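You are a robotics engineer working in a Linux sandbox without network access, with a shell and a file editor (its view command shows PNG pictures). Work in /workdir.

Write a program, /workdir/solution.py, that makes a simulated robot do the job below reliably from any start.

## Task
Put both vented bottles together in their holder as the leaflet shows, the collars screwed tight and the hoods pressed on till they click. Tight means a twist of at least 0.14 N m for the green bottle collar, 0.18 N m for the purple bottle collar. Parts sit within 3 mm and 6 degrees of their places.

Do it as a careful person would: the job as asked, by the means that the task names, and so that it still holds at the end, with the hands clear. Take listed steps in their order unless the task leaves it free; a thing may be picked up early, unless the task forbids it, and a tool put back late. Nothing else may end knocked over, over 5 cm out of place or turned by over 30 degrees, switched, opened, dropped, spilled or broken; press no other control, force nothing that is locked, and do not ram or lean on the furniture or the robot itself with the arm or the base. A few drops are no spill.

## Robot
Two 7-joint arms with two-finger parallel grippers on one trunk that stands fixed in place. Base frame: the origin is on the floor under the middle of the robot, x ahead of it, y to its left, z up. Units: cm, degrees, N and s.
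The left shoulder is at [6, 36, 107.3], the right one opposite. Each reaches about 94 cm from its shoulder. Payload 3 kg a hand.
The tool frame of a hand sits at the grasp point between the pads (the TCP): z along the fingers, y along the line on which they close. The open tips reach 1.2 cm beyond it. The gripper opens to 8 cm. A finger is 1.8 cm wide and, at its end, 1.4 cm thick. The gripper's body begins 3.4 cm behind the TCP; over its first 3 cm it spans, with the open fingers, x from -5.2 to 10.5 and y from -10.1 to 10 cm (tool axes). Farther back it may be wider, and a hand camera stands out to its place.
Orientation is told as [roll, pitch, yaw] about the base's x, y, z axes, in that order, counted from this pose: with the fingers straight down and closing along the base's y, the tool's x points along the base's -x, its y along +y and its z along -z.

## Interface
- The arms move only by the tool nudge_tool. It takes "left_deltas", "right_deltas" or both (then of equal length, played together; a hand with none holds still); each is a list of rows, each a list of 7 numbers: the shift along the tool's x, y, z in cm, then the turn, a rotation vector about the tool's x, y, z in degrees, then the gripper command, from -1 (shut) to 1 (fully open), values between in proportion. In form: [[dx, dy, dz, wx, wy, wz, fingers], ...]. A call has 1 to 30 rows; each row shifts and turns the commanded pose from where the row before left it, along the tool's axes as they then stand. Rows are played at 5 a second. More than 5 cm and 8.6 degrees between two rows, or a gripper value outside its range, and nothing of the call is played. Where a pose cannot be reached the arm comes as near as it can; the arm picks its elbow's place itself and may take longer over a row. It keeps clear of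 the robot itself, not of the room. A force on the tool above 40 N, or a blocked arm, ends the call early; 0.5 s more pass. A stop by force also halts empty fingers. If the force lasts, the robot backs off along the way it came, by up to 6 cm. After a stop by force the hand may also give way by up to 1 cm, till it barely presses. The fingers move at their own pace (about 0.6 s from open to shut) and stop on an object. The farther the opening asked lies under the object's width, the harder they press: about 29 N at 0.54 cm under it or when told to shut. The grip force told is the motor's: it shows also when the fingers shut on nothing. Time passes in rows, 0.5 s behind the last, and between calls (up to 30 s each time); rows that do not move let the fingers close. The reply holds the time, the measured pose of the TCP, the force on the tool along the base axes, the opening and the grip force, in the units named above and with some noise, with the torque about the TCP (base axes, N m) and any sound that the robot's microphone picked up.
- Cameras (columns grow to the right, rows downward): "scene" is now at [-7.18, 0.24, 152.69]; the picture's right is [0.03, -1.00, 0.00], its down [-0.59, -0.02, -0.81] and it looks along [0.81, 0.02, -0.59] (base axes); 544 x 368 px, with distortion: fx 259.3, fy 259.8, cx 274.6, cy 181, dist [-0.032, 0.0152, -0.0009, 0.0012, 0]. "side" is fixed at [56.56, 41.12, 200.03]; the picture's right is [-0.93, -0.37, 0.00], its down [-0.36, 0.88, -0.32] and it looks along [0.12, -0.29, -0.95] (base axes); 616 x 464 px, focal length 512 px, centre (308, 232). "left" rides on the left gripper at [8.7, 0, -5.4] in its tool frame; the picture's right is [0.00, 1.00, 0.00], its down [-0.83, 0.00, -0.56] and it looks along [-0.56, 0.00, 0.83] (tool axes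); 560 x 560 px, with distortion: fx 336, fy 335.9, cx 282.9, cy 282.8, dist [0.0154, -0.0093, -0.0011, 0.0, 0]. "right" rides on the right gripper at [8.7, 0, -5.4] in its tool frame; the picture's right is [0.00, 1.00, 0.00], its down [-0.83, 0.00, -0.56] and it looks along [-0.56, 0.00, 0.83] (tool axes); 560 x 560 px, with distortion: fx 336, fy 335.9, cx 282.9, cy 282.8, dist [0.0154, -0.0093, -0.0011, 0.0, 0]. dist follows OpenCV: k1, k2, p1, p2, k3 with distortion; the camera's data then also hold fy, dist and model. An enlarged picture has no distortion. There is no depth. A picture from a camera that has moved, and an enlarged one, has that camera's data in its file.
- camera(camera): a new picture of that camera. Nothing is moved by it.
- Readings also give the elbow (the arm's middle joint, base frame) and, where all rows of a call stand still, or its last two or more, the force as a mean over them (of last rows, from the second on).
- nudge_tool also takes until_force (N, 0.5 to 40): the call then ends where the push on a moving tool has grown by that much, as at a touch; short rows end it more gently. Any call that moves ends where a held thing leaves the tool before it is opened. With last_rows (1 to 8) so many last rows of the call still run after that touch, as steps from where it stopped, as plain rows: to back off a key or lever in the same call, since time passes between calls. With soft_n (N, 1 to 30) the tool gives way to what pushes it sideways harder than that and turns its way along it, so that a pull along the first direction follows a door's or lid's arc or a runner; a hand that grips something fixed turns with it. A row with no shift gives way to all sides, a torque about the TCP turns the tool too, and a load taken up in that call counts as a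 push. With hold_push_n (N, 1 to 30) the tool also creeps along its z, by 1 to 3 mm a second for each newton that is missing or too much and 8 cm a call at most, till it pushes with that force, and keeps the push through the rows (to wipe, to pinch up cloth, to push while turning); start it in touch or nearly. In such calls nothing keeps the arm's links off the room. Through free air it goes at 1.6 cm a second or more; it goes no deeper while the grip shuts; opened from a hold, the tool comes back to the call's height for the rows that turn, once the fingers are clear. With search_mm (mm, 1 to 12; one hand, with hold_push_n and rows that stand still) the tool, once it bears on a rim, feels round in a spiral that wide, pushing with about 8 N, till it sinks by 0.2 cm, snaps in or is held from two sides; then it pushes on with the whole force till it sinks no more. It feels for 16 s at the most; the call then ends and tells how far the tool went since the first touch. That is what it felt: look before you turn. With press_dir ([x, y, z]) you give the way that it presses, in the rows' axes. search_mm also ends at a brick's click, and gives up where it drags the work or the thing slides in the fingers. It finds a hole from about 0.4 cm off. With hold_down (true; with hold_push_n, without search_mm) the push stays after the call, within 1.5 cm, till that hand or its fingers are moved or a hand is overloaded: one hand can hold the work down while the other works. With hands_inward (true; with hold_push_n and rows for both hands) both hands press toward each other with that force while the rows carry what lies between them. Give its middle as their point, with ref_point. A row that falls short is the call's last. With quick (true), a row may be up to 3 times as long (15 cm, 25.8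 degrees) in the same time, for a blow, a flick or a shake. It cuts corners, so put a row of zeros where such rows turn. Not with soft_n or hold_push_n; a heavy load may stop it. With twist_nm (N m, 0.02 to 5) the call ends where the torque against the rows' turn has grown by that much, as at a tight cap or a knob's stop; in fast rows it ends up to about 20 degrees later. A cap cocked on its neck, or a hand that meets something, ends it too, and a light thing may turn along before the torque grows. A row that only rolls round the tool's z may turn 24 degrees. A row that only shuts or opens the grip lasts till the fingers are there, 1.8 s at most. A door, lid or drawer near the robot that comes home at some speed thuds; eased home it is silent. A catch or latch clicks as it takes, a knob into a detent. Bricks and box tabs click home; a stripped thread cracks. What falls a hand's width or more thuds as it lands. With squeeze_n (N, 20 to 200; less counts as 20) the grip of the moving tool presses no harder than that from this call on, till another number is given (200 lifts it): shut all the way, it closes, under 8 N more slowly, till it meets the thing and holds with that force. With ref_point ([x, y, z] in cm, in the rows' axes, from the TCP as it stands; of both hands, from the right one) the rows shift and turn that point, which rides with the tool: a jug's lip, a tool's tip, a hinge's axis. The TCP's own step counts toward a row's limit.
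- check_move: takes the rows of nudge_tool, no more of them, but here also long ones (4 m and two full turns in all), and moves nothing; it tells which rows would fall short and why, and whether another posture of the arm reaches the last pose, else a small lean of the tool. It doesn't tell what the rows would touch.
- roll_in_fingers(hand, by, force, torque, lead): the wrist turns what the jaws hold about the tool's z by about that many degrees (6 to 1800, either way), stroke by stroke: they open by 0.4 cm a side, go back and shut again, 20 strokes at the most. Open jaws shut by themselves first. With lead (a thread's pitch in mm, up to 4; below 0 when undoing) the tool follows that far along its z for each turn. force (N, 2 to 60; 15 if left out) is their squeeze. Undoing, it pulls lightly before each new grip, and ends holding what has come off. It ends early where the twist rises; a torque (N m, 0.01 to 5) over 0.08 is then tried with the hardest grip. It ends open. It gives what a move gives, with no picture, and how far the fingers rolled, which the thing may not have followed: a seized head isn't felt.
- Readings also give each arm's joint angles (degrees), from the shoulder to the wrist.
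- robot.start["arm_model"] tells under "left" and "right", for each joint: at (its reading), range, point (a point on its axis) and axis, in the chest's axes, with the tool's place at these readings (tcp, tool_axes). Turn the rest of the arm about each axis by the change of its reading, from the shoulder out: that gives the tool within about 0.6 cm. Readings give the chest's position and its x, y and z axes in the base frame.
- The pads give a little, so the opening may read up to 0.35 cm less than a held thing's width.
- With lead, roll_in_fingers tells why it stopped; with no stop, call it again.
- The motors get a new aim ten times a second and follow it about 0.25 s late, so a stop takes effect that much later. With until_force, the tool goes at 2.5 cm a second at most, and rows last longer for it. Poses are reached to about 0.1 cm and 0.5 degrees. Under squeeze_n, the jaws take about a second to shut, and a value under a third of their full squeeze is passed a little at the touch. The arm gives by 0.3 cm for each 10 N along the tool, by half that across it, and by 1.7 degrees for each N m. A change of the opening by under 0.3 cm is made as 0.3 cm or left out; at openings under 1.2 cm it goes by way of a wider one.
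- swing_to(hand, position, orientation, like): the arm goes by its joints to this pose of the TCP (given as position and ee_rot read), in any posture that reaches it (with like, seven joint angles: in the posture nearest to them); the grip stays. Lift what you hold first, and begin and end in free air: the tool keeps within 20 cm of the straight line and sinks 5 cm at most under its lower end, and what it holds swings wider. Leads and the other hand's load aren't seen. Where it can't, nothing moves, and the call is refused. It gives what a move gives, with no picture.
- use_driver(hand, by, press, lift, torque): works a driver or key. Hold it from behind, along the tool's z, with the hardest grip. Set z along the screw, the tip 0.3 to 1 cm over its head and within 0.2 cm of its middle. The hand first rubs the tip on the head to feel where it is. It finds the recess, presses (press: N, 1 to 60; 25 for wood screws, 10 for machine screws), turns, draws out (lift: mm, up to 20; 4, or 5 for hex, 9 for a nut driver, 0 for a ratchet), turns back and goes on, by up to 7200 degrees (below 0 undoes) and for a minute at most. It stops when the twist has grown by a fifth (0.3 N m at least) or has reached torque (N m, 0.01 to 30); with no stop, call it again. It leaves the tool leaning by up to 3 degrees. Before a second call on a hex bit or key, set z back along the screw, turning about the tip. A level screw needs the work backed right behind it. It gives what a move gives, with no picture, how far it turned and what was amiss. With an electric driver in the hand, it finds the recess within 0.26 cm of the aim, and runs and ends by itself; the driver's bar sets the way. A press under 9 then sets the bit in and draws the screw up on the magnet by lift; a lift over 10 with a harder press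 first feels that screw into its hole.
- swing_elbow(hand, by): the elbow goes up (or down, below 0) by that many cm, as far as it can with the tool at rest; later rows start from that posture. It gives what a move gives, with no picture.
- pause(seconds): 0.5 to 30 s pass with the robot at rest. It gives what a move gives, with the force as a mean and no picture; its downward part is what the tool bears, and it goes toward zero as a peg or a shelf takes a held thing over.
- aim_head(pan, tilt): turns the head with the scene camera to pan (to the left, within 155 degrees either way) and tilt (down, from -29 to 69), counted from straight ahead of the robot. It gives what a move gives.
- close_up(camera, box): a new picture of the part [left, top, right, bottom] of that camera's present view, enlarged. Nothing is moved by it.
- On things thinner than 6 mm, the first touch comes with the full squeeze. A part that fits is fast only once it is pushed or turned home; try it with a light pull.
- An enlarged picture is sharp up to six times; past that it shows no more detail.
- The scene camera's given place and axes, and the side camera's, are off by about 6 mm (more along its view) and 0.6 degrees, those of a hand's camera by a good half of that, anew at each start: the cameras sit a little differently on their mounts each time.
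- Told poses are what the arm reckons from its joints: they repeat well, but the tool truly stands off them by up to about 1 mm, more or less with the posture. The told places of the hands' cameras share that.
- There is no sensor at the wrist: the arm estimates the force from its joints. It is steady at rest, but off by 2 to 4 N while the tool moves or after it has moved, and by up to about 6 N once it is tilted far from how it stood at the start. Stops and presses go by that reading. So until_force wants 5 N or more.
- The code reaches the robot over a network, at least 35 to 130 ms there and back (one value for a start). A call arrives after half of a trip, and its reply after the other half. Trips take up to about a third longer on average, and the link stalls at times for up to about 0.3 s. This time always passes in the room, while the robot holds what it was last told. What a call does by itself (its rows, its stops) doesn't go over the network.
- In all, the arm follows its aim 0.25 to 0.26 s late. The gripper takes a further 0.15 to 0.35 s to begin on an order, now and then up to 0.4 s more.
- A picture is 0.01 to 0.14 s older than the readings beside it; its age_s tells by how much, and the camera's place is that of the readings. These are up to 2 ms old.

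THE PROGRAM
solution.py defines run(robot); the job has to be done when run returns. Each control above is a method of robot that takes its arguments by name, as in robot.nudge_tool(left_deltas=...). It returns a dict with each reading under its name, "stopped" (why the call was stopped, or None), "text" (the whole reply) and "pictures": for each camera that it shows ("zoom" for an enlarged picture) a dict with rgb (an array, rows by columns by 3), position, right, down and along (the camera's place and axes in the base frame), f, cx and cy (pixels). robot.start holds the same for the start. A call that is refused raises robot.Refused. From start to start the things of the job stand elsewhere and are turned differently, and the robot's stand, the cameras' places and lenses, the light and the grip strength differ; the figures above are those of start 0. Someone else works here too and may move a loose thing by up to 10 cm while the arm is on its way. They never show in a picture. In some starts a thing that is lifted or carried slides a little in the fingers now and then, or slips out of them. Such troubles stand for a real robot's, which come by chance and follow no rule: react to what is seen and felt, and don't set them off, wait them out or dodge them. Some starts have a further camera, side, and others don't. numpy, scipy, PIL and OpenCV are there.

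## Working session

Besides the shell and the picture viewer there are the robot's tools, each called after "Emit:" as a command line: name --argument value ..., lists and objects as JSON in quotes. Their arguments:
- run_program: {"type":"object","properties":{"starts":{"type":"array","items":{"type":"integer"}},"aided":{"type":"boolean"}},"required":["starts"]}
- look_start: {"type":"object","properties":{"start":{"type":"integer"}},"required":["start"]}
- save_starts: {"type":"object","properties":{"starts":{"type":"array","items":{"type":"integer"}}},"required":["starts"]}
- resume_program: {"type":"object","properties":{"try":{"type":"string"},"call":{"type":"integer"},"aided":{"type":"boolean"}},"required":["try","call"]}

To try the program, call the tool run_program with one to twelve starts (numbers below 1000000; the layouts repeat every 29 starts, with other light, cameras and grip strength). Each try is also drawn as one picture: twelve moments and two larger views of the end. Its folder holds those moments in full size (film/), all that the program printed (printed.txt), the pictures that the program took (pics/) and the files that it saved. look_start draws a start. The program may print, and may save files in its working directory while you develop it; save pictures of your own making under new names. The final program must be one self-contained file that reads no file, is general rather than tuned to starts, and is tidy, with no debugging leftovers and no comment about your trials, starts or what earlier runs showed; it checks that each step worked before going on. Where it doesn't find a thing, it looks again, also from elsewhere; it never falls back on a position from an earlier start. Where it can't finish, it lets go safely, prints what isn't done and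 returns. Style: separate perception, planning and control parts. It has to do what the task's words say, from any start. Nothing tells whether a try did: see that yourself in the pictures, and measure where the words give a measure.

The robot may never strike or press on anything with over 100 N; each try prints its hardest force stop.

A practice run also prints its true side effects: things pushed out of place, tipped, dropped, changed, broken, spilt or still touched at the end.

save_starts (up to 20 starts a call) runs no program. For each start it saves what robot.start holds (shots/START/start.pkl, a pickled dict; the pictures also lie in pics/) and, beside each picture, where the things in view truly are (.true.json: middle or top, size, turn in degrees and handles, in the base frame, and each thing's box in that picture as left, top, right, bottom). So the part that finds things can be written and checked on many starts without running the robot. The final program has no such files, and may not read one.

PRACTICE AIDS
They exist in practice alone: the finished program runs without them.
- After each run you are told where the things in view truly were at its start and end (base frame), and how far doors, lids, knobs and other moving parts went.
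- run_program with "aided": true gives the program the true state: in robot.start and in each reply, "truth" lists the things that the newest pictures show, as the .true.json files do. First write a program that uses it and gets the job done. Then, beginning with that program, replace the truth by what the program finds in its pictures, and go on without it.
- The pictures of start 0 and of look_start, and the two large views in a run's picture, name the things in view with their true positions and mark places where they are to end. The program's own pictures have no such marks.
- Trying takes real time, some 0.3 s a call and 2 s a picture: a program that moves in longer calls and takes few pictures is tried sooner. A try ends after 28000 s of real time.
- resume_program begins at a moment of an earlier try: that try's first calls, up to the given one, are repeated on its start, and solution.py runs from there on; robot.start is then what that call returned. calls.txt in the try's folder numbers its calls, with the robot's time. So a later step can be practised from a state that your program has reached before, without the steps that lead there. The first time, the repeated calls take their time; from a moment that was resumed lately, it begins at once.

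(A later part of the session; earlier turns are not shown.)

```bash
cd /workdir; cat src/c_see.py
```

```text
# ----------------------------------------------------------------------------
# Perception
# ----------------------------------------------------------------------------

class Mount:
    """What is known of one camera: how it truly sits (shift and turn in its own axes) and its white."""

    def __init__(self, picture):
        self.offset = np.zeros(6)
        tones = np.asarray(picture["rgb"], float)[::4, ::4].reshape(-1, 3)
        level = tones.mean(1)
        tones = tones[(level > np.percentile(level, 55)) & (tones.max(1) < 253)]
        tints = tones / tones.mean(1, keepdims=True)
        self.white = np.median(tints, 0)
        for width in (0.08, 0.04, 0.03):
            weights = np.exp(-0.5 * np.sum((tints - self.white) ** 2, 1) / width ** 2) + 1e-9
            self.white = weights @ tints / weights.sum()


class View:
    """One picture and the place of its camera."""

    def __init__(self, picture, mount, hand=None):
        self.rgb = np.asarray(picture["rgb"])
        self.mount = mount
        self.wobble = np.zeros(6)
        self.told_place = np.array(picture["position"], float)
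        axes = np.array([picture[k] for k in ("right", "down", "along")], float).T
        self.told_axes = Rotation.from_matrix(axes).as_matrix()
        self.focal = np.array([picture["f"], picture.get("fy", picture["f"])], float)
        self.centre = np.array([picture["cx"], picture["cy"]], float) - PIXEL_ORIGIN
        self.dist = np.array(picture.get("dist", np.zeros(5)), float)
        self.size = np.array(self.rgb.shape[1::-1])
        self.hand = hand
        self.tone = cv2.GaussianBlur(self.rgb.astype(np.float32), (0, 0), 0.7)
        self.paints = {}
        self.update()
        self.blind = self._finger_mask()

    def update(self):
        offset = self.mount.offset + self.wobble
        self.place = self.told_place + self.told_axes @ offset[:3]
        self.axes = self.told_axes @ turned(offset[3:])

    def project(self, points):
        local = (points - self.place) @ self.axes
        xy = np.clip(local[..., :2] / np.maximum(local[..., 2:], 0.5), -1.4, 1.4)
        x, y = xy[..., 0], xy[..., 1]
        k1, k2, p1, p2, k3 = self.dist
        rr = x * x + y * y
        gain = 1 + rr * (k1 + rr * (k2 + rr * k3))
        bent = np.stack([x * gain + 2 * p1 * x * y + p2 * (rr + 2 * x * x),
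                         y * gain + p1 * (rr + 2 * y * y) + 2 * p2 * x * y], -1)
        return bent * self.focal + self.centre

    def scale(self, point):
        """Pixels per cm at this point."""
        return self.focal[0] / max((point - self.place) @ self.axes[:, 2], 2.0)

    def shows(self, pixels, margin=3):
        """Which pixels lie in the picture and beside the fingers."""
        inside = np.all((pixels > margin) & (pixels < self.size - 1 - margin), -1)
        at = np.clip(pixels, 0, self.size - 1).astype(int)
        return inside & (self.blind[at[..., 1], at[..., 0]] == 0)

    def _finger_mask(self):
        mask = np.zeros(self.rgb.shape[:2], np.uint8)
        if self.hand is not None:
            pose, opening = self.hand
            for side in (1, -1):
                for block in FINGER_BLOCKS:
                    corners = (block + [0, opening / 2, 0]) * [1, side, 1]
                    pixels = self.project(pose.world(corners))
                    cv2.fillConvexPoly(mask, cv2.convexHull(pixels.astype(np.int32)), 1)
        return mask


def sample(image, pixels):
    """Bilinear values of an image at an array of pixels."""
    flat = pixels.reshape(-1, 2).astype(np.float32)
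    count = len(flat)
    flat = np.vstack([flat, np.zeros((1024 - count % 1024, 2), np.float32)]).reshape(-1, 1024, 2)
    values = cv2.remap(image, flat, None, cv2.INTER_LINEAR, borderMode=cv2.BORDER_REPLICATE)
    return values.reshape(-1, *image.shape[2:])[:count].reshape(pixels.shape[:-1] + image.shape[2:])


def ramp(value, zero, one):
    return np.clip((value - zero) / (one - zero), 0, 1)


def paint_map(view, paint):
    """How much each pixel looks like this paint, from 0 to 1."""
    if not view.paints:
        view.paints["hsv"] = cv2.split(cv2.cvtColor(view.tone / view.mount.white.astype(np.float32), cv2.COLOR_RGB2HSV))
    if paint not in view.paints:
        hue, saturation, value = view.paints["hsv"]
        middle, width, (a, b, c, d) = PAINTS[paint]
        likeness = ramp(np.abs(hue - middle), 2 * width, width) * ramp(saturation, a, b) * ramp(saturation, d, c)
        view.paints[paint] = (likeness * ramp(value, 12, 25)).astype(np.float32)
    return view.paints[paint]


class Body:
    """A thing of a known shape: where the middle of its foot is and how it is turned."""

    def __init__(self, shape, place, axes=None):
        self.shape = shape
        self.place = np.array(place, float)
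        self.axes = np.eye(3) if axes is None else np.array(axes, float)

    @property
    def axis(self):
        return unit(self.axes[:, 2])

    @property
    def tilt(self):
        return angle_between(self.axis, UP)

    @property
    def middle(self):
        """The middle of the painted bulk, which pictures pin down best."""
        return self.at(self.shape.mark[0])

    def at(self, height):
        """The point on the axis at this height above the foot."""
        return self.place + height * self.axis

    def local(self, points):
        return (points - self.place) @ np.linalg.inv(self.axes).T

    def world(self, points):
        return self.place + points @ self.axes.T

    def carried(self, source, target):
        """This body after the motion that takes the pose source to the pose target."""
        turn = Rotation.from_matrix(target.axes @ source.axes.T).as_matrix()
        return Body(self.shape, target.place + turn @ (self.place - source.place), turn @ self.axes)

    def swung(self, turn, pivot):
        return Body(self.shape, pivot + turn @ (self.place - pivot), turn @ self.axes)

    def reshaped(self, shape, across=UP, share=1.0):
        """A round body of this shape in the same place, squashed along across to this share of its width."""
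        squash = np.eye(3) - (1 - share) * np.outer(across, across)
        return Body(shape, self.place, squash @ swing(UP, self.axis))

    def hides(self, points, eye):
        points, eye = self.local(points), self.local(eye)
        return np.any([piece.hides(points, eye) for piece in self.shape.pieces], 0)


class Outline:
    """The edges of a body that a view should show.

    points are in the body's axes and normals in the picture's. Where border is
    set, the body's paint ends at the edge and the normal points away from it.
    """

    def __init__(self, body, view, others=(), spacing=5.0):
        self.body, self.view = body, view
        shape, eye = body.shape, body.local(view.place)
        self.scale = scale = view.scale(body.middle)
        self.blur = max(1.0, scale / 25)
        columns = zip(*(piece.edges(eye, min(spacing / scale, 0.45)) for piece in shape.pieces))
        points, along, rank, index = (np.concatenate(column) for column in columns)
        world = body.world(points)
        pixels = view.project(world)
        seen = view.shows(pixels)
        seen[seen] = ~body.hides(world[seen], view.place)
        self.share_in_view = view.shows(pixels).mean()
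        own = max(seen.sum(), 1)
        for other in others:
            seen[seen] = ~other.hides(world[seen], view.place)
        self.share_in_view *= seen.sum() / own
        points, along, rank, index, world, pixels = (v[seen] for v in (points, along, rank, index, world, pixels))
        tangents = unit(view.project(world + 0.02 * along @ body.axes.T) - pixels)
        normals = tangents[:, ::-1] * [1, -1]
        outward = np.zeros(len(points))
        if len(points):
            cover = self._silhouette()
            outward = sample(cover, pixels - 1.5 * normals) - sample(cover, pixels + 1.5 * normals)
        border = np.abs(outward) > 0.6
        keep = border | (rank > 0)
        trust = np.ones(len(points))
        if shape.band:
            low, high = shape.band
            facing = np.sum((eye - points)[:, :2] * points[:, :2], -1) > 0
            rising = np.sign(np.sum((view.project(world + 0.1 * body.axis) - pixels) * normals, -1))
            ends = (index > low) & (index < high)
            outward = np.where(ends, outward, facing * rising * ((index == high) * 1.0 - (index == low)))
            border = outward != 0
            keep |= border
            trust = np.where(border, 1 + 2 * ends, np.where(index % 1 == 0, 0.15, 0.04))
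        apart = pixels[:, None] - pixels
        across, lengthwise = (np.abs(np.sum(apart * v[:, None], -1)) for v in (normals, tangents))
        crowded = (across < 3 * self.blur) & (lengthwise < 0.6 * spacing) & (np.abs(index[:, None] - index) >= 1)
        keep &= border | ~(crowded & keep & (rank + border >= rank[:, None])).any(1)
        normals *= np.where(outward < 0, -1, 1)[:, None]
        self.points, self.normals, self.border, self.trust = points[keep], normals[keep], border[keep], trust[keep]
        self.found = np.zeros((len(self.points), 2))
        self.weights = np.zeros(len(self.points))

    def _silhouette(self):
        cover = np.zeros(self.view.rgb.shape[:2], np.uint8)
        for piece in self.body.shape.pieces:
            for pixels in np.round(self.view.project(self.body.world(piece.hulls())) * 16).astype(np.int32):
                cv2.fillConvexPoly(cover, cv2.convexHull(pixels), 1, shift=4)
        return cover.astype(np.float32)

    def pixels(self):
        return self.view.project(self.body.world(self.points))

    def misses(self):
        """How far, in pixels, the edges found lie from the model's."""
        return np.sum((self.found - self.pixels()) * self.normals, -1)

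    def find_edges(self, reach):
        """Looks along each normal for the best step in colour within reach (pixels)."""
        if not len(self.points):
            return
        step = 0.5
        offsets = np.arange(-np.ceil(reach) - 2, np.ceil(reach) + 2.1, step)
        pixels, normals = self.pixels(), self.normals
        rays = pixels[:, None] + offsets[:, None] * normals[:, None]
        sideways = (normals[:, ::-1] * [1, -1])[:, None]
        tone = sum(sample(self.view.tone, rays + k * sideways) for k in (-1.5, 0, 1.5)) / 3
        change = np.linalg.norm(tone[:, 3:] - tone[:, :-3], axis=-1) / (tone.mean((1, 2))[:, None] + 40)
        offsets = (offsets[3:] + offsets[:-3]) / 2
        peak = np.zeros(change.shape, bool)
        peak[:, 1:-1] = (change[:, 1:-1] >= change[:, :-2]) & (change[:, 1:-1] > change[:, 2:])
        merit = peak * np.sqrt(change) * np.exp(-0.5 * (offsets / reach) ** 2) * (np.abs(offsets) <= reach + 0.5)
        if self.border.any() and reach > 2:
            paint = sample(paint_map(self.view, self.body.shape.paint), rays)
            paint = ndimage.shift(paint, (0, 3), order=0, mode="nearest") - ndimage.shift(paint, (0, -3), order=0, mode="nearest")
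            merit *= np.where(self.border[:, None], 0.3 + np.maximum(paint[:, 1:-2], 0), 1)
        best = np.clip(merit.argmax(1), 1, len(offsets) - 2)
        rows = np.arange(len(best))
        a, b, c = (change[rows, best + k] for k in (-1, 0, 1))
        shift = np.clip(0.5 * (a - c) / np.minimum(a - 2 * b + c, -1e-6), -1, 1)
        self.found = pixels + (offsets[best] + step * shift)[:, None] * normals
        self.weights = (merit.max(1) > 0) * np.clip((b - 0.02) / 0.1, 0, 1)

    def across(self, image, chosen, shifts):
        """For each shift of the body, the image just inside and just outside a sample of the chosen edges."""
        chosen = np.flatnonzero(chosen)
        chosen = chosen[::1 + len(chosen) // 70]
        pixels = self.view.project(self.body.world(self.points[chosen]) + shifts[:, None])
        aside = self.normals[chosen] * max(1.5, 0.13 * self.scale)
        return sample(image, pixels - aside), sample(image, pixels + aside), self.view.shows(pixels)

    def contrast(self, shifts):
        """For each shift of the body, the paint inside less the paint outside its border."""
        inner, outer, shown = self.across(paint_map(self.view, self.body.shape.paint), self.border, shifts)
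        return np.mean((inner - outer) * shown, 1)

    def sharpness(self, shifts):
        """For each shift of the body, the share of its edges that lie on a step in colour."""
        inner, outer, shown = self.across(self.view.tone, self.trust > 0.1, shifts)
        steps = np.linalg.norm(inner - outer, axis=-1) / ((inner + outer).mean(-1) / 2 + 40)
        return np.mean(np.minimum(steps / 0.3, 1) * shown, 1)

    def rates(self, pivot):
        """Change of each miss with a shift and a turn of the body, and of the camera in its own axes."""
        world = self.body.world(self.points)
        pixels = self.view.project(world)
        pull = np.stack([np.sum((self.view.project(world + 1e-3 * e) - pixels) * self.normals, -1)
                         for e in np.eye(3)], -1) * 1e3
        of_body = np.hstack([pull, np.cross(world - pivot, pull)])
        of_camera = -np.hstack([pull @ self.view.axes, np.cross(world - self.view.place, pull) @ self.view.axes])
        return of_body, of_camera


class Fit:
    """Moves bodies till their edges lie on those in the views.

    A slack tells how far a body is expected to shift (cm) and turn (degrees) along the
    base's axes and about its middle or, if it is held, along and about those of the pose grip.
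    With calibrate, the camera's mount and a common height are fitted too.
    """

    def __init__(self, bodies, views, slacks, others=(), grip=None, calibrate=False):
        self.bodies, self.views, self.others, self.grip, self.calibrate = bodies, views, others, grip, calibrate
        self.frame = np.eye(3) if grip is None else grip.axes
        spread = [np.concatenate([slack[:3], np.radians(slack[3:])]) for slack in slacks]
        if calibrate:
            spread += [VIEW_SLACK] * len(views) + [MOUNT_SLACK, [1.5]]
        self.stiffness = 1 / np.concatenate(spread) ** 2
        self.moved = np.zeros(len(self.stiffness))
        self.outlines = []
        if calibrate:
            self.moved[-7:-1] = views[0].mount.offset

    def run(self, reaches=(4, 2.5, 1.5, 1.5)):
        for reach in reaches:
            outlines = [Outline(body, view, [b for b in (*self.bodies, *self.others) if b is not body])
                        for body in self.bodies for view in self.views]
            self.outlines = [outline for outline in outlines if len(outline.points) >= 6]
            for _ in range(2):
                for outline in self.outlines:
                    outline.find_edges(reach * outline.blur)
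                self.step(0.35 * reach)
                self.step(0.35 * reach)
        return self

    def pivot(self, body):
        return body.middle if self.grip is None else self.grip.place

    def step(self, tolerance):
        """One Gauss-Newton step; edges that miss by much more than tolerance (pixels) count little."""
        normal, side = np.diag(self.stiffness), -self.stiffness * self.moved
        for outline in self.outlines:
            misses = outline.misses()
            weights = outline.weights / (1 + (misses / outline.blur / tolerance) ** 2) ** 2
            weights *= outline.trust * min(1, 60 / outline.trust.sum()) / (0.4 * outline.blur) ** 2
            of_body, of_camera = outline.rates(self.pivot(outline.body))
            rates = np.zeros((len(misses), len(self.moved)))
            first = 6 * self.bodies.index(outline.body)
            rates[:, first:first + 6] = np.hstack([of_body[:, :3] @ self.frame, of_body[:, 3:] @ self.frame])
            if self.calibrate:
                first = 6 * (len(self.bodies) + self.views.index(outline.view))
                rates[:, first:first + 6] = rates[:, -7:-1] = of_camera
                rates[:, -1] = of_body[:, 2]
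            normal += rates.T @ (rates * weights[:, None])
            side += rates.T @ (weights * misses)
        change = np.linalg.solve(normal, side)
        self.moved += change
        for body, own in zip(self.bodies, change[:6 * len(self.bodies)].reshape(-1, 6)):
            swung = body.swung(turned(self.frame @ own[3:]), self.pivot(body))
            body.place, body.axes = swung.place + self.frame @ own[:3] + self.calibrate * change[-1] * UP, swung.axes
        if self.calibrate:
            self.views[0].mount.offset = self.moved[-7:-1].copy()
            for view, wobble in zip(self.views, self.moved[6 * len(self.bodies):-7].reshape(-1, 6)):
                view.wobble = wobble.copy()
                view.update()

    def quality(self, body):
        """From 0 to 1: how well edges and paint bear the body out, in the views that show it."""
        marks, weights = [], []
        for outline in self.outlines:
            if outline.body is body and outline.border.sum() >= 8:
                near = np.exp(-0.5 * (outline.misses() / outline.blur / 0.8) ** 2) * np.sqrt(outline.weights)
                paint = outline.contrast(np.zeros((1, 3)))[0]
                support = (np.average(near, weights=np.sqrt(outline.trust)) + near[outline.border].mean()) / 2
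                marks.append(support * np.sqrt(max(paint, 0)))
                weights.append(outline.share_in_view)
        return float(np.dot(marks, weights) / max(sum(weights), 0.4))


def first_of(option):
    return option[0]


def second(pair):
    return pair[1]


def grid(*ranges, step):
    """All shifts within these half widths along x, y and z."""
    axes = [np.arange(-round(r / step), round(r / step) + 1) * step for r in ranges]
    return np.stack(np.meshgrid(*axes, indexing="ij"), -1).reshape(-1, 3)


def best_shift(body, views, shifts, others=()):
    """The body moved by that one of the shifts at which its paint and edges stand out most, and by how much."""
    outlines = [outline for outline in (Outline(body, view, others) for view in views) if outline.border.sum() >= 6]
    if not outlines:
        return body, 0.0
    shares = np.array([outline.share_in_view for outline in outlines])
    shares /= max(shares.sum(), 0.5)
    paint = shares @ [outline.contrast(shifts) for outline in outlines]
    chosen = np.argsort(-paint)[:150]
    shifts, paint = shifts[chosen], np.maximum(paint[chosen], 0)
    score = np.sqrt(paint) * (shares @ [outline.sharpness(shifts) for outline in outlines])
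    best = np.argmax(score - 0.015 * np.linalg.norm(shifts, axis=1))
    return Body(body.shape, body.place + shifts[best], body.axes), score[best]


def paint_spots(paint, views, height, radius, count=4):
    """Places at this height where a patch of about this radius and paint shows, the clearest first."""
    cell = 0.4
    x, y = np.meshgrid(np.arange(*WORK_AREA[0], cell), np.arange(*WORK_AREA[1], cell), indexing="ij")
    points = np.stack([x, y, np.full_like(x, height)], -1)
    total, seen = np.zeros(x.shape), np.zeros(x.shape)
    for view in views:
        pixels = view.project(points)
        shown = view.shows(pixels)
        total, seen = total + sample(paint_map(view, paint), pixels) * shown, seen + shown
    mean = total / np.maximum(seen, 1)
    patch = ndimage.gaussian_filter(mean, 0.6 * radius / cell) - ndimage.gaussian_filter(mean, 1.5 * radius / cell)
    peaks = (patch == ndimage.maximum_filter(patch, int(2 * radius / cell))) & (patch > 0.02)
    return points[peaks][np.argsort(-patch[peaks])[:count]]


def fitted(guess, views, slack, others=(), grip=None):
    """A copy of a guess fitted by its edges, and its quality."""
    body = copy.copy(guess)
    return body, Fit([body], views, [slack], others, grip).run().quality(body)


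def best_fit(guesses, views, shifts, slack, others=(), grip=None, keep=2):
    """Slides each guess to its paint, fits the best few by their edges; returns the winner and its quality."""
    slid = sorted((best_shift(guess, views, shifts, others) for guess in guesses), key=second, reverse=True)
    fits = [fitted(body, views, slack, others, grip) for body, score in slid[:keep] if score > 0.12]
    return max(fits, key=second, default=(None, 0.0))


def refit(body, view, shifts, slack, others=(), grip=None, rivals=()):
    """Fits a body where it is expected and, unless that is sure, among the shifts and rivals too."""
    best = fitted(body, [view], slack, others, grip)
    if best[1] < SURE:
        found = best_fit([body, *rivals], [view], shifts, slack, others, grip, keep=4)
        if found[1] > best[1] + 0.02:
            return found
    return best


def calibrate(bodies, views, others=()):
    """Fits the views' camera mount and the bodies together; returns how far they rose in common."""
    fit = Fit(bodies, views, [FLAT if body.shape is HOLDER else STANDING for body in bodies], others, calibrate=True)
    for body in bodies:
        around = [b for b in (*bodies, *others) if b is not body]
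        for view in views:
            alone, quality = best_fit([body], [view], grid(2.4, 2.4, 0, step=0.2), STANDING, around)
            if quality > GOOD:
                outline = Outline(alone, view, around)
                outline.find_edges(1.5)
                outline.body = body
                fit.outlines.append(outline)
    for tolerance in (30, 10, 4, 2):
        fit.step(tolerance)
    return fit.run((2.5, 1.5, 1.5))


class World:
    """Where everything was last seen, and the ways to see it again."""

    def __init__(self):
        self.counter = COUNTER
        self.kits = make_kits()
        self.parts = [part for kit in self.kits for part in kit.parts]
        self.holder = None

    def bodies(self, *left_out):
        known = [self.holder] + [kit.rack for kit in self.kits] + [part.body for part in self.parts]
        return [body for body in known if body is not None and body not in left_out]

    def stack(self, kit):
        """The bodies that have been put together in a kit's cup."""
        return [part.body for part in kit.parts if part.placed]

    def top(self, *left_out):
        """The height of the tallest thing."""
        return max([self.counter + 14] + [body.at(body.shape.height)[2] for body in self.bodies(*left_out)])

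    def floor(self, place):
        """The height of the surface under a place."""
        racks = [kit.rack for kit in self.kits if kit.rack is not None]
        return self.counter + RACK_FLOOR * any(rack.shape.pieces[0].beyond(rack.local(place)) < 0 for rack in racks)

    def seat(self, part):
        """The part's body as it should stand when set in its place."""
        if part.kind == "bottle":
            return Body(part.shape, self.holder.world(part.kit.cup))
        bottle = part.kit.bottle.body
        return Body(part.shape, bottle.at(part.seat), bottle.axes)

    def find_standing(self, part, views):
        """Looks for a loose upright part everywhere in the views."""
        best = (None, 0.0)
        rise = VENT_ON_POST if part.kind == "vent" else RACK_FLOOR
        shape, others = part.shape, self.bodies(part.body)
        for spot in paint_spots(shape.paint, views, self.counter + rise + shape.mark[0], shape.mark[1]):
            on_rack = part.kind == "vent" or part.kit.rack is None
            guess = Body(shape, [*spot[:2], self.counter + rise if on_rack else self.floor(spot)])
            best = max(best, best_fit([guess], views, grid(3.5, 3.5, 0, step=0.25), STANDING, others), key=second)
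        return best

    def find_holder(self, views):
        """Looks for the holder everywhere in the views; what stands in it moves along."""
        stacks = [body for kit in self.kits for body in self.stack(kit)]
        others = self.bodies(self.holder, *stacks)
        best = (None, 0.0)
        for spot in paint_spots(HOLDER.paint, views, self.counter + HOLDER.mark[0], HOLDER.mark[1], count=2):
            clearest = sorted(views, key=lambda view: -view.shows(view.project(spot + grid(8, 8, 0, step=4))).mean())[:2]
            guesses = [Body(HOLDER, [*spot[:2], self.counter], yawed(a)) for a in range(0, 180, 10)]
            body, _ = best_fit(guesses, clearest, grid(4, 4, 0, step=0.4), FLAT, others, keep=1)
            for a in (0, 180) if body else ():
                guess = Body(HOLDER, body.place, yawed(a) @ body.axes)
                best = max(best, best_fit([guess], views, grid(0.6, 0.6, 0, step=0.2), FLAT, others), key=second)
        if best[1] > FAINT:
            self.move_holder(best[0])
        return best[1] > FAINT

    def move_holder(self, holder):
        for part in self.parts:
            if part.placed:
                part.body = part.body.carried(self.holder, holder)
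        self.holder = holder

    def find_rack(self, kit, views):
        """Finds a kit's rack by turning it about the post on which the vent stands."""
        post = np.array([*kit.vent.body.place[:2], self.counter])
        at = kit.rack_shape.pieces[1].at
        guesses = [Body(kit.rack_shape, post - yawed(a) @ at, yawed(a)) for a in range(0, 360, 5)]
        rack, quality = best_fit(guesses, views[:3], grid(0.8, 0.8, 0, step=0.4), FLAT, self.bodies(kit.rack))
        if quality > FAINT:
            kit.rack = rack

    def see_again(self, part, view, reach=1.5, slack=RESTING):
        """Refits a resting part near where it was; tells whether it is there."""
        body, quality = refit(part.body, view, grid(reach, reach, 0, step=0.15), slack, self.bodies(part.body))
        if quality > GOOD:
            part.body = body
        return quality > GOOD

    def see_held(self, part, view):
        """Refits a part in the fingers, where it may have slid or swung; tells whether it is there."""
        tool, opening = view.hand
        across, axis = tool.axes[:, 1], part.body.axis
        grip = Body(None, tool.world(PAD), np.column_stack([unit(np.cross(across, axis)), across, axis]))
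        expected = part.body.reshaped(part.held_shape, across, SQUASH.get(part.kind, opening / part.width))
        rivals = [expected.swung(turned(np.radians(a) * across), grip.place) for a in (-32, -24, -16, -8, 8, 16, 24, 32)]
        shifts = grid(0.3, 0, 2.0, step=0.1) @ grip.axes.T
        body, quality = refit(expected, view, shifts, IN_HAND, grip=grip, rivals=rivals)
        if quality > GOOD:
            part.body = body.reshaped(part.held_shape)
        return quality > GOOD

    def see_holder(self, view):
        """Refits the holder near where it was; tells whether it is there."""
        holder, quality = refit(self.holder, view, grid(1.2, 1.2, 0, step=0.2), FLAT, self.bodies(self.holder))
        if quality > FAINT:
            self.move_holder(holder)
        return quality > FAINT

    def see_stack(self, kit, view):
        """Refits a bottle in its cup together with the parts on it; tells whether it is there."""
        old = kit.bottle.body
        bottle, quality = refit(old, view, grid(1.2, 1.2, 0, step=0.15), IN_CUP, self.bodies(old))
        if quality <= FAINT:
            return False
        for part in kit.parts:
            if part.placed:
                part.body = part.body.carried(old, bottle)
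        return True

    def see_collar(self, collar, view):
        """Refits a collar on its bottle and moves the whole stack sideways with it; tells whether it is there."""
        body, quality = refit(collar.body, view, grid(0.8, 0.8, 0.4, step=0.1), SET_ON, self.bodies(collar.body))
        if quality > FAINT:
            shift = (body.middle - collar.body.middle) * [1, 1, 0]
            for part in collar.kit.parts:
                if part.placed:
                    part.body = Body(part.shape, part.body.place + shift, part.body.axes)
        return quality > FAINT

    def see_seated(self, part, view):
        """Refits a part that was set in its place; returns how far aside, too high and tilted it is."""
        if part.kind == "bottle":
            self.see_holder(view)
        else:
            self.see_stack(part.kit, view)
        seat, others = self.seat(part), self.bodies(part.body)
        body, quality = refit(seat, view, grid(0.3, 0.3, 1.0, step=0.1), SET_ON, others, rivals=[part.body])
        if quality <= FAINT:
            return np.inf, np.inf, np.inf
        part.body = body
        off = (body.middle - seat.middle) @ seat.axes
        return np.hypot(*off[:2]), off[2], angle_between(body.axis, seat.axis)
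```

```bash
cd /workdir; cat dev/tail.py dev/mk.sh dev/resume.py dev/ed.py dev/rp.py; ls runs | tail -30; ls dev
```

```text
# ---- development harness ----
import pickle, time, traceback
np.set_printoptions(precision=2, suppress=True, linewidth=170)
TRUE_NAMES = {'green bottle': 'tall vented bottle', 'green vent': 'wide vent tube', 'green teat': 'wide latex teat', 'green collar': 'green bottle collar', 'green hood': 'green teat hood',
              'purple bottle': 'short vented bottle', 'purple vent': 'narrow vent tube', 'purple teat': 'narrow latex teat', 'purple collar': 'purple bottle collar', 'purple hood': 'purple teat hood'}
DEV = dict(truth={}, n=0, log=open('trace.txt', 'w'), pics=0, job=None, states={})
def trace(*a): print(*a, file=DEV['log'], flush=True)
class Spy:
    def __init__(s, robot): s.r = robot; s.start = robot.start; s.Refused = robot.Refused; s.note(robot.start)
    def note(s, r):
        job = DEV['job']; held = [TRUE_NAMES[a.load.name] for a in job.arms if a.load] if job else []
        for t in r.get('truth') or []:
            old = DEV['truth'].get(t['name']); DEV['truth'][t['name']] = t
            if old and 'tilt' in t and t['name'] != 'carrot chunk' and t['name'] not in held + DEV.get('held', []) and (np.linalg.norm(np.subtract(old['centre'], t['centre'])) > 0.9 or abs(old.get('tilt', 0)-t['tilt']) > 8):
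                print('   TRUTH %d %s %s -> %s tilt %g yaw %g->%g' % (DEV['n'], t['name'], old['centre'], t['centre'], t['tilt'], old.get('yaw', 0), t.get('yaw', 0)))
        if r.get('truth'): DEV['held'] = held
    def __getattr__(s, name):
        def call(**k):
            DEV['n'] += 1
            r = getattr(s.r, name)(**k); s.note(r)
            if name == 'nudge_tool':
                h = 'left' if 'left_deltas' in k else 'right'
                notes = [l[:140] for l in r['text'].split('\n') if l and not l.startswith(('left_', 'right_', 'time_s', 'chest', 'head', 'left joints', 'right joints', 'stopped', 'stops so far'))]
                trace(DEV['n'], h[0], len(k[h+'_deltas']), {a: b for a, b in k.items() if a[-6:] != 'deltas' and a not in ('press_dir', 'ref_point')} or '', r[h+'_position'], np.round(r[h+'_ee_rot']), 'F', r[h+'_wrist_force'], 'Tz', r[h+'_ft_torque'][2], 'w', r[h+'_grip_width'], r[h+'_gripper_force'], 'STOP '+r['stopped'][:90] if r['stopped'] else '', *notes)
            else: trace(DEV['n'], name, k)
            return r
        return call
def true_err(name, body):
    t = DEV['truth'].get(TRUE_NAMES.get(name, name))
    if t is None or body is None: return ''
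    hgt = max(t['size']) if 'vent' in name or 'bottle' in name[-6:] else t['size'][2]
    return 'err %s tilt %.1f/%g' % (body.at(body.shape.height/2) - t['centre'], body.tilt, t['tilt'])
_best_fit = best_fit
_refit = refit
def refit(*a, **k):
    b, q = _refit(*a, **k); DEV['q'] = q; return b, q
def best_fit(guesses, views, *a, **k):
    b, q = _best_fit(guesses, views, *a, **k); DEV['q'] = q; return b, q
def spy_on(cls, name, show):
    f = getattr(cls, name)
    def g(*a, **k):
        t = time.process_time(); r = f(*a, **k); trace('    ', name, show(r, *a), 'q %.2f' % DEV.get('q', 0), '%.1fs' % (time.process_time()-t)); return r
    setattr(cls, name, g)
for n in ('see_again', 'see_held'): spy_on(World, n, lambda r, w, p, *a: '%s %s %s' % (p.name, r, true_err(p.name, p.body)))
spy_on(World, 'see_collar', lambda r, w, p, *a: '%s %s %s' % (r, true_err(p.name, p.body), yaws(p)))
spy_on(World, 'see_stack', lambda r, w, k, *a: '%s %s' % (r, true_err(k.bottle.name, k.bottle.body)))
for n in ('see_holder', 'find_holder'): spy_on(World, n, lambda r, w, *a: '%s %s' % (r, true_err('twin bottle holder', w.holder)))
spy_on(World, 'find_standing', lambda r, w, p, *a: '%s %.2f %s' % (p.name, r[1], true_err(p.name, r[0]) if r[1] > 0.3 else ''))
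def yaws(p):
    T = DEV['truth']; return 'yaw %g bottle %g z %s' % (T[TRUE_NAMES[p.name]]['yaw'], T[TRUE_NAMES[p.kit.bottle.name]]['yaw'], T[TRUE_NAMES[p.name]]['foot_top_z'][0]) if TRUE_NAMES[p.name] in T else ''
spy_on(World, 'see_seated', lambda r, w, p, *a: '%s %s %s %s' % (p.name, np.array(r), true_err(p.name, p.body), yaws(p)))
_look = Arm.look
def look(self):
    v = _look(self); job = DEV['job']; DEV['pics'] += 1
    DEV['states'][DEV['n']] = dict(side=self.side, rgb=cv2.imencode('.png', v.rgb)[1], cam=dict(position=v.told_place, right=v.told_axes[:,0], down=v.told_axes[:,1], along=v.told_axes[:,2], f=v.focal[0], fy=v.focal[1], cx=v.centre[0]+PIXEL_ORIGIN, cy=v.centre[1]+PIXEL_ORIGIN, dist=v.dist),
        hand=(v.hand[0].place, v.hand[0].axes, v.hand[1]), truth=dict(DEV['truth']), state=snapshot(job))
    return v
Arm.look = look
def snapshot(job):
    w = job.world; f = lambda b: None if b is None else (b.place.copy(), b.axes.copy())
    return dict(counter=w.counter, holder=f(w.holder), racks=[f(k.rack) for k in w.kits], parts=[(f(p.body), p.placed, p.body is not None and p.body.shape is not p.shape, p.seat, p.fast) for p in w.parts],
                arms=[(a.mount.offset.copy(), a.mount.white.copy(), a.fingers, a.load and w.parts.index(a.load)) for a in job.arms])
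_init = Job.__init__
def init(self, robot): _init(self, robot); DEV['job'] = self
Job.__init__ = init
_print = print
def print(*a, **k):
    if 'file' not in k: _print('#', *a, file=DEV['log'], flush=True)
    if 'file' in k or not str(a[0]).startswith('  ') or 'TRUTH' in str(a[0]): _print(*a, **k)
_run = run
def run(robot):
    t = time.time()
    try: _run(Spy(robot))
    finally:
        pickle.dump(DEV['states'], open('looks.pkl', 'wb')); _print('calls', DEV['n'], 'pics', DEV['pics'], 'real %.0f cpu %.0f' % (time.time()-t, time.process_time()))
#!/bin/bash
cd /workdir; cat src/[a-e]_*.py > solution.py
[ "$1" = final ] || cat dev/tail.py $@ >> solution.py
python -m py_compile solution.py && wc -l solution.py
"""python dev/resume.py RUN N [python code run before the work]: builds solution.py to go on from look N of RUN."""
import sys, pickle, glob, base64, os
L = pickle.load(open(glob.glob(f'/workdir/runs/{sys.argv[1]}*/looks.pkl')[0], 'rb'))[int(sys.argv[2])]
blob = base64.b64encode(pickle.dumps((L['state'], L['side'], L['hand']))).decode()
open('/workdir/dev/r.py', 'w').write('''

def _run(robot):
    st, side, hand = pickle.loads(__import__('base64').b64decode(%r))
    r = robot.pause(seconds=0.5)
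    grey = dict(rgb=np.full((40, 40, 3), 100) + np.arange(40)[:, None, None])
    robot.start = dict(r, pictures=dict(left=grey, right=grey), arm_model=dict(left=dict(point=[[6, 36, 0]]), right=dict(point=[[6, -36, 0]])))
    job = Job(robot); w = job.world; w.counter = st['counter']
    f = lambda sh, b: None if b is None else Body(sh, *b)
    w.holder = f(HOLDER, st['holder'])
    for k, b in zip(w.kits, st['racks']): k.rack = f(k.rack_shape, b)
    for p, (b, placed, held, seat, *fast) in zip(w.parts, st['parts']):
        p.body = f(p.held_shape if held else p.shape, b); p.placed = placed; p.seat = seat; p.fast = fast[0] if fast else placed and p.kind != 'collar'
    for a, s in zip(job.arms, st['arms']):
        a.mount.offset, a.mount.white, a.fingers = s[0].copy(), s[1], s[2]; a.load = None if s[3] is None else w.parts[s[3]]; a.working = a.side == side
    P = {p.name: p for p in w.parts}; L, R = job.arms; arm = job.arms[side == 'right']
    %s
    job.work()
''' % (blob, '\n    '.join(sys.argv[3:])))
os.system('/workdir/dev/mk.sh dev/r.py')
A, B, C, D, E, T = 'src/a_head.py', 'src/b_model.py', 'src/c_see.py', 'src/d_plan.py', 'src/e_act.py', 'dev/tail.py'
def sub(f, a, b, n=1):
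    s = open(f).read(); assert s.count(a) >= 1, (f, a); open(f, 'w').write(s.replace(a, b) if n == 0 else s.replace(a, b, n))
def span(f, a, b, new):
    s = open(f).read(); i = s.index(a); j = len(s) if b is None else s.index(b, i + 1); open(f, 'w').write(s[:i] + new + s[j:])
exec(open('/workdir/dev/lib.py').read())
TRUE_NAMES = {'green bottle': 'tall vented bottle', 'green vent': 'wide vent tube', 'green teat': 'wide latex teat', 'green collar': 'green bottle collar', 'green hood': 'green teat hood',
              'purple bottle': 'short vented bottle', 'purple vent': 'narrow vent tube', 'purple teat': 'narrow latex teat', 'purple collar': 'purple bottle collar', 'purple hood': 'purple teat hood'}
_c = {}
def looks(run):
    if run not in _c: _c[run] = pickle.load(open(glob.glob(f'/workdir/runs/{run}*/looks.pkl')[0], 'rb'))
    return _c[run]
def restore(run, n):
    L = looks(run)[n]; st = L['state']; w = World(); w.counter = st['counter']
    f = lambda sh, b: None if b is None else Body(sh, *b)
    w.holder = f(HOLDER, st['holder'])
    for k, r in zip(w.kits, st['racks']): k.rack = f(k.rack_shape, r)
    for p, (b, placed, held, seat, *_) in zip(w.parts, st['parts']): p.body = f(p.held_shape if held else p.shape, b); p.placed = placed; p.seat = seat
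    pic = dict(L['cam'], rgb=cv2.imdecode(L['rgb'], 1)); m = Mount(pic); a = st['arms'][L['side'] == 'right']; m.offset, m.white = a[0].copy(), a[1]
    v = View(pic, m, (Body(None, *L['hand'][:2]), L['hand'][2])); v.load = None if a[3] is None else w.parts[a[3]]; v.truth = L['truth']
    return w, v, {p.name: p for p in w.parts}
def err(v, p):
    t = v.truth[TRUE_NAMES[p.name]]; return '%s err %s tilt %.1f/%g' % (p.name, p.body.at(p.shape.height/2)-t['centre'], p.body.tilt, t['tilt'])
def pic(w, v, bodies=None, k=1.5, found=False):
    O = [Outline(b, v, w.bodies(b)) for b in (w.bodies() if bodies is None else bodies)]
    return draw(v, O, k)
if __name__ == '__main__' and len(sys.argv) > 2 and sys.argv[0].endswith('rp.py'):
    ims = []
    for n in sys.argv[3:]:
        w, v, P = restore(sys.argv[1], int(n)); im = pic(w, v); cv2.putText(im, n, (5, 30), 0, 1, (255, 0, 0), 2); ims.append(im)
    save(ims, min(len(ims), 3 if int(sys.argv[2]) > 450 else 4), int(sys.argv[2]))
025_start5
026_start5
027_start5
028_start5
029_start5
030_start5
031_start5
032_start5
033_start5
034_start5
035_start5
036_start5
037_start5
038_start5
039_start5
040_start5
041_start5
042_start0
042_start1
042_start10
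042_start11
042_start13
042_start2
042_start3
042_start4
042_start6
042_start7
042_start8
042_start9
043_start5
base.py
data.py
e1.py
e10.py
e11.py
e12.py
e2.py
e3.py
e4.py
e5.py
e6.py
e7.py
e8.py
e9.py
ed.py
lib.py
mk.sh
out
p.sh
r.py
rect.py
resume.py
rp.py
sheet.py
src_022
t1.py
t10.py
t11.py
t12.py
t13.py
t14.py
t15.py
t16.py
t2.py
t3.py
t4.py
t5.py
t6.py
t7.py
t8.py
t9.py
tail.py
x1.py
x10.py
x11.py
x12.py
x13.py
x14.py
x2.py
x3.py
x4.py
x5.py
x6.py
x7.py
x8.py
x9.py
x9h.py
```

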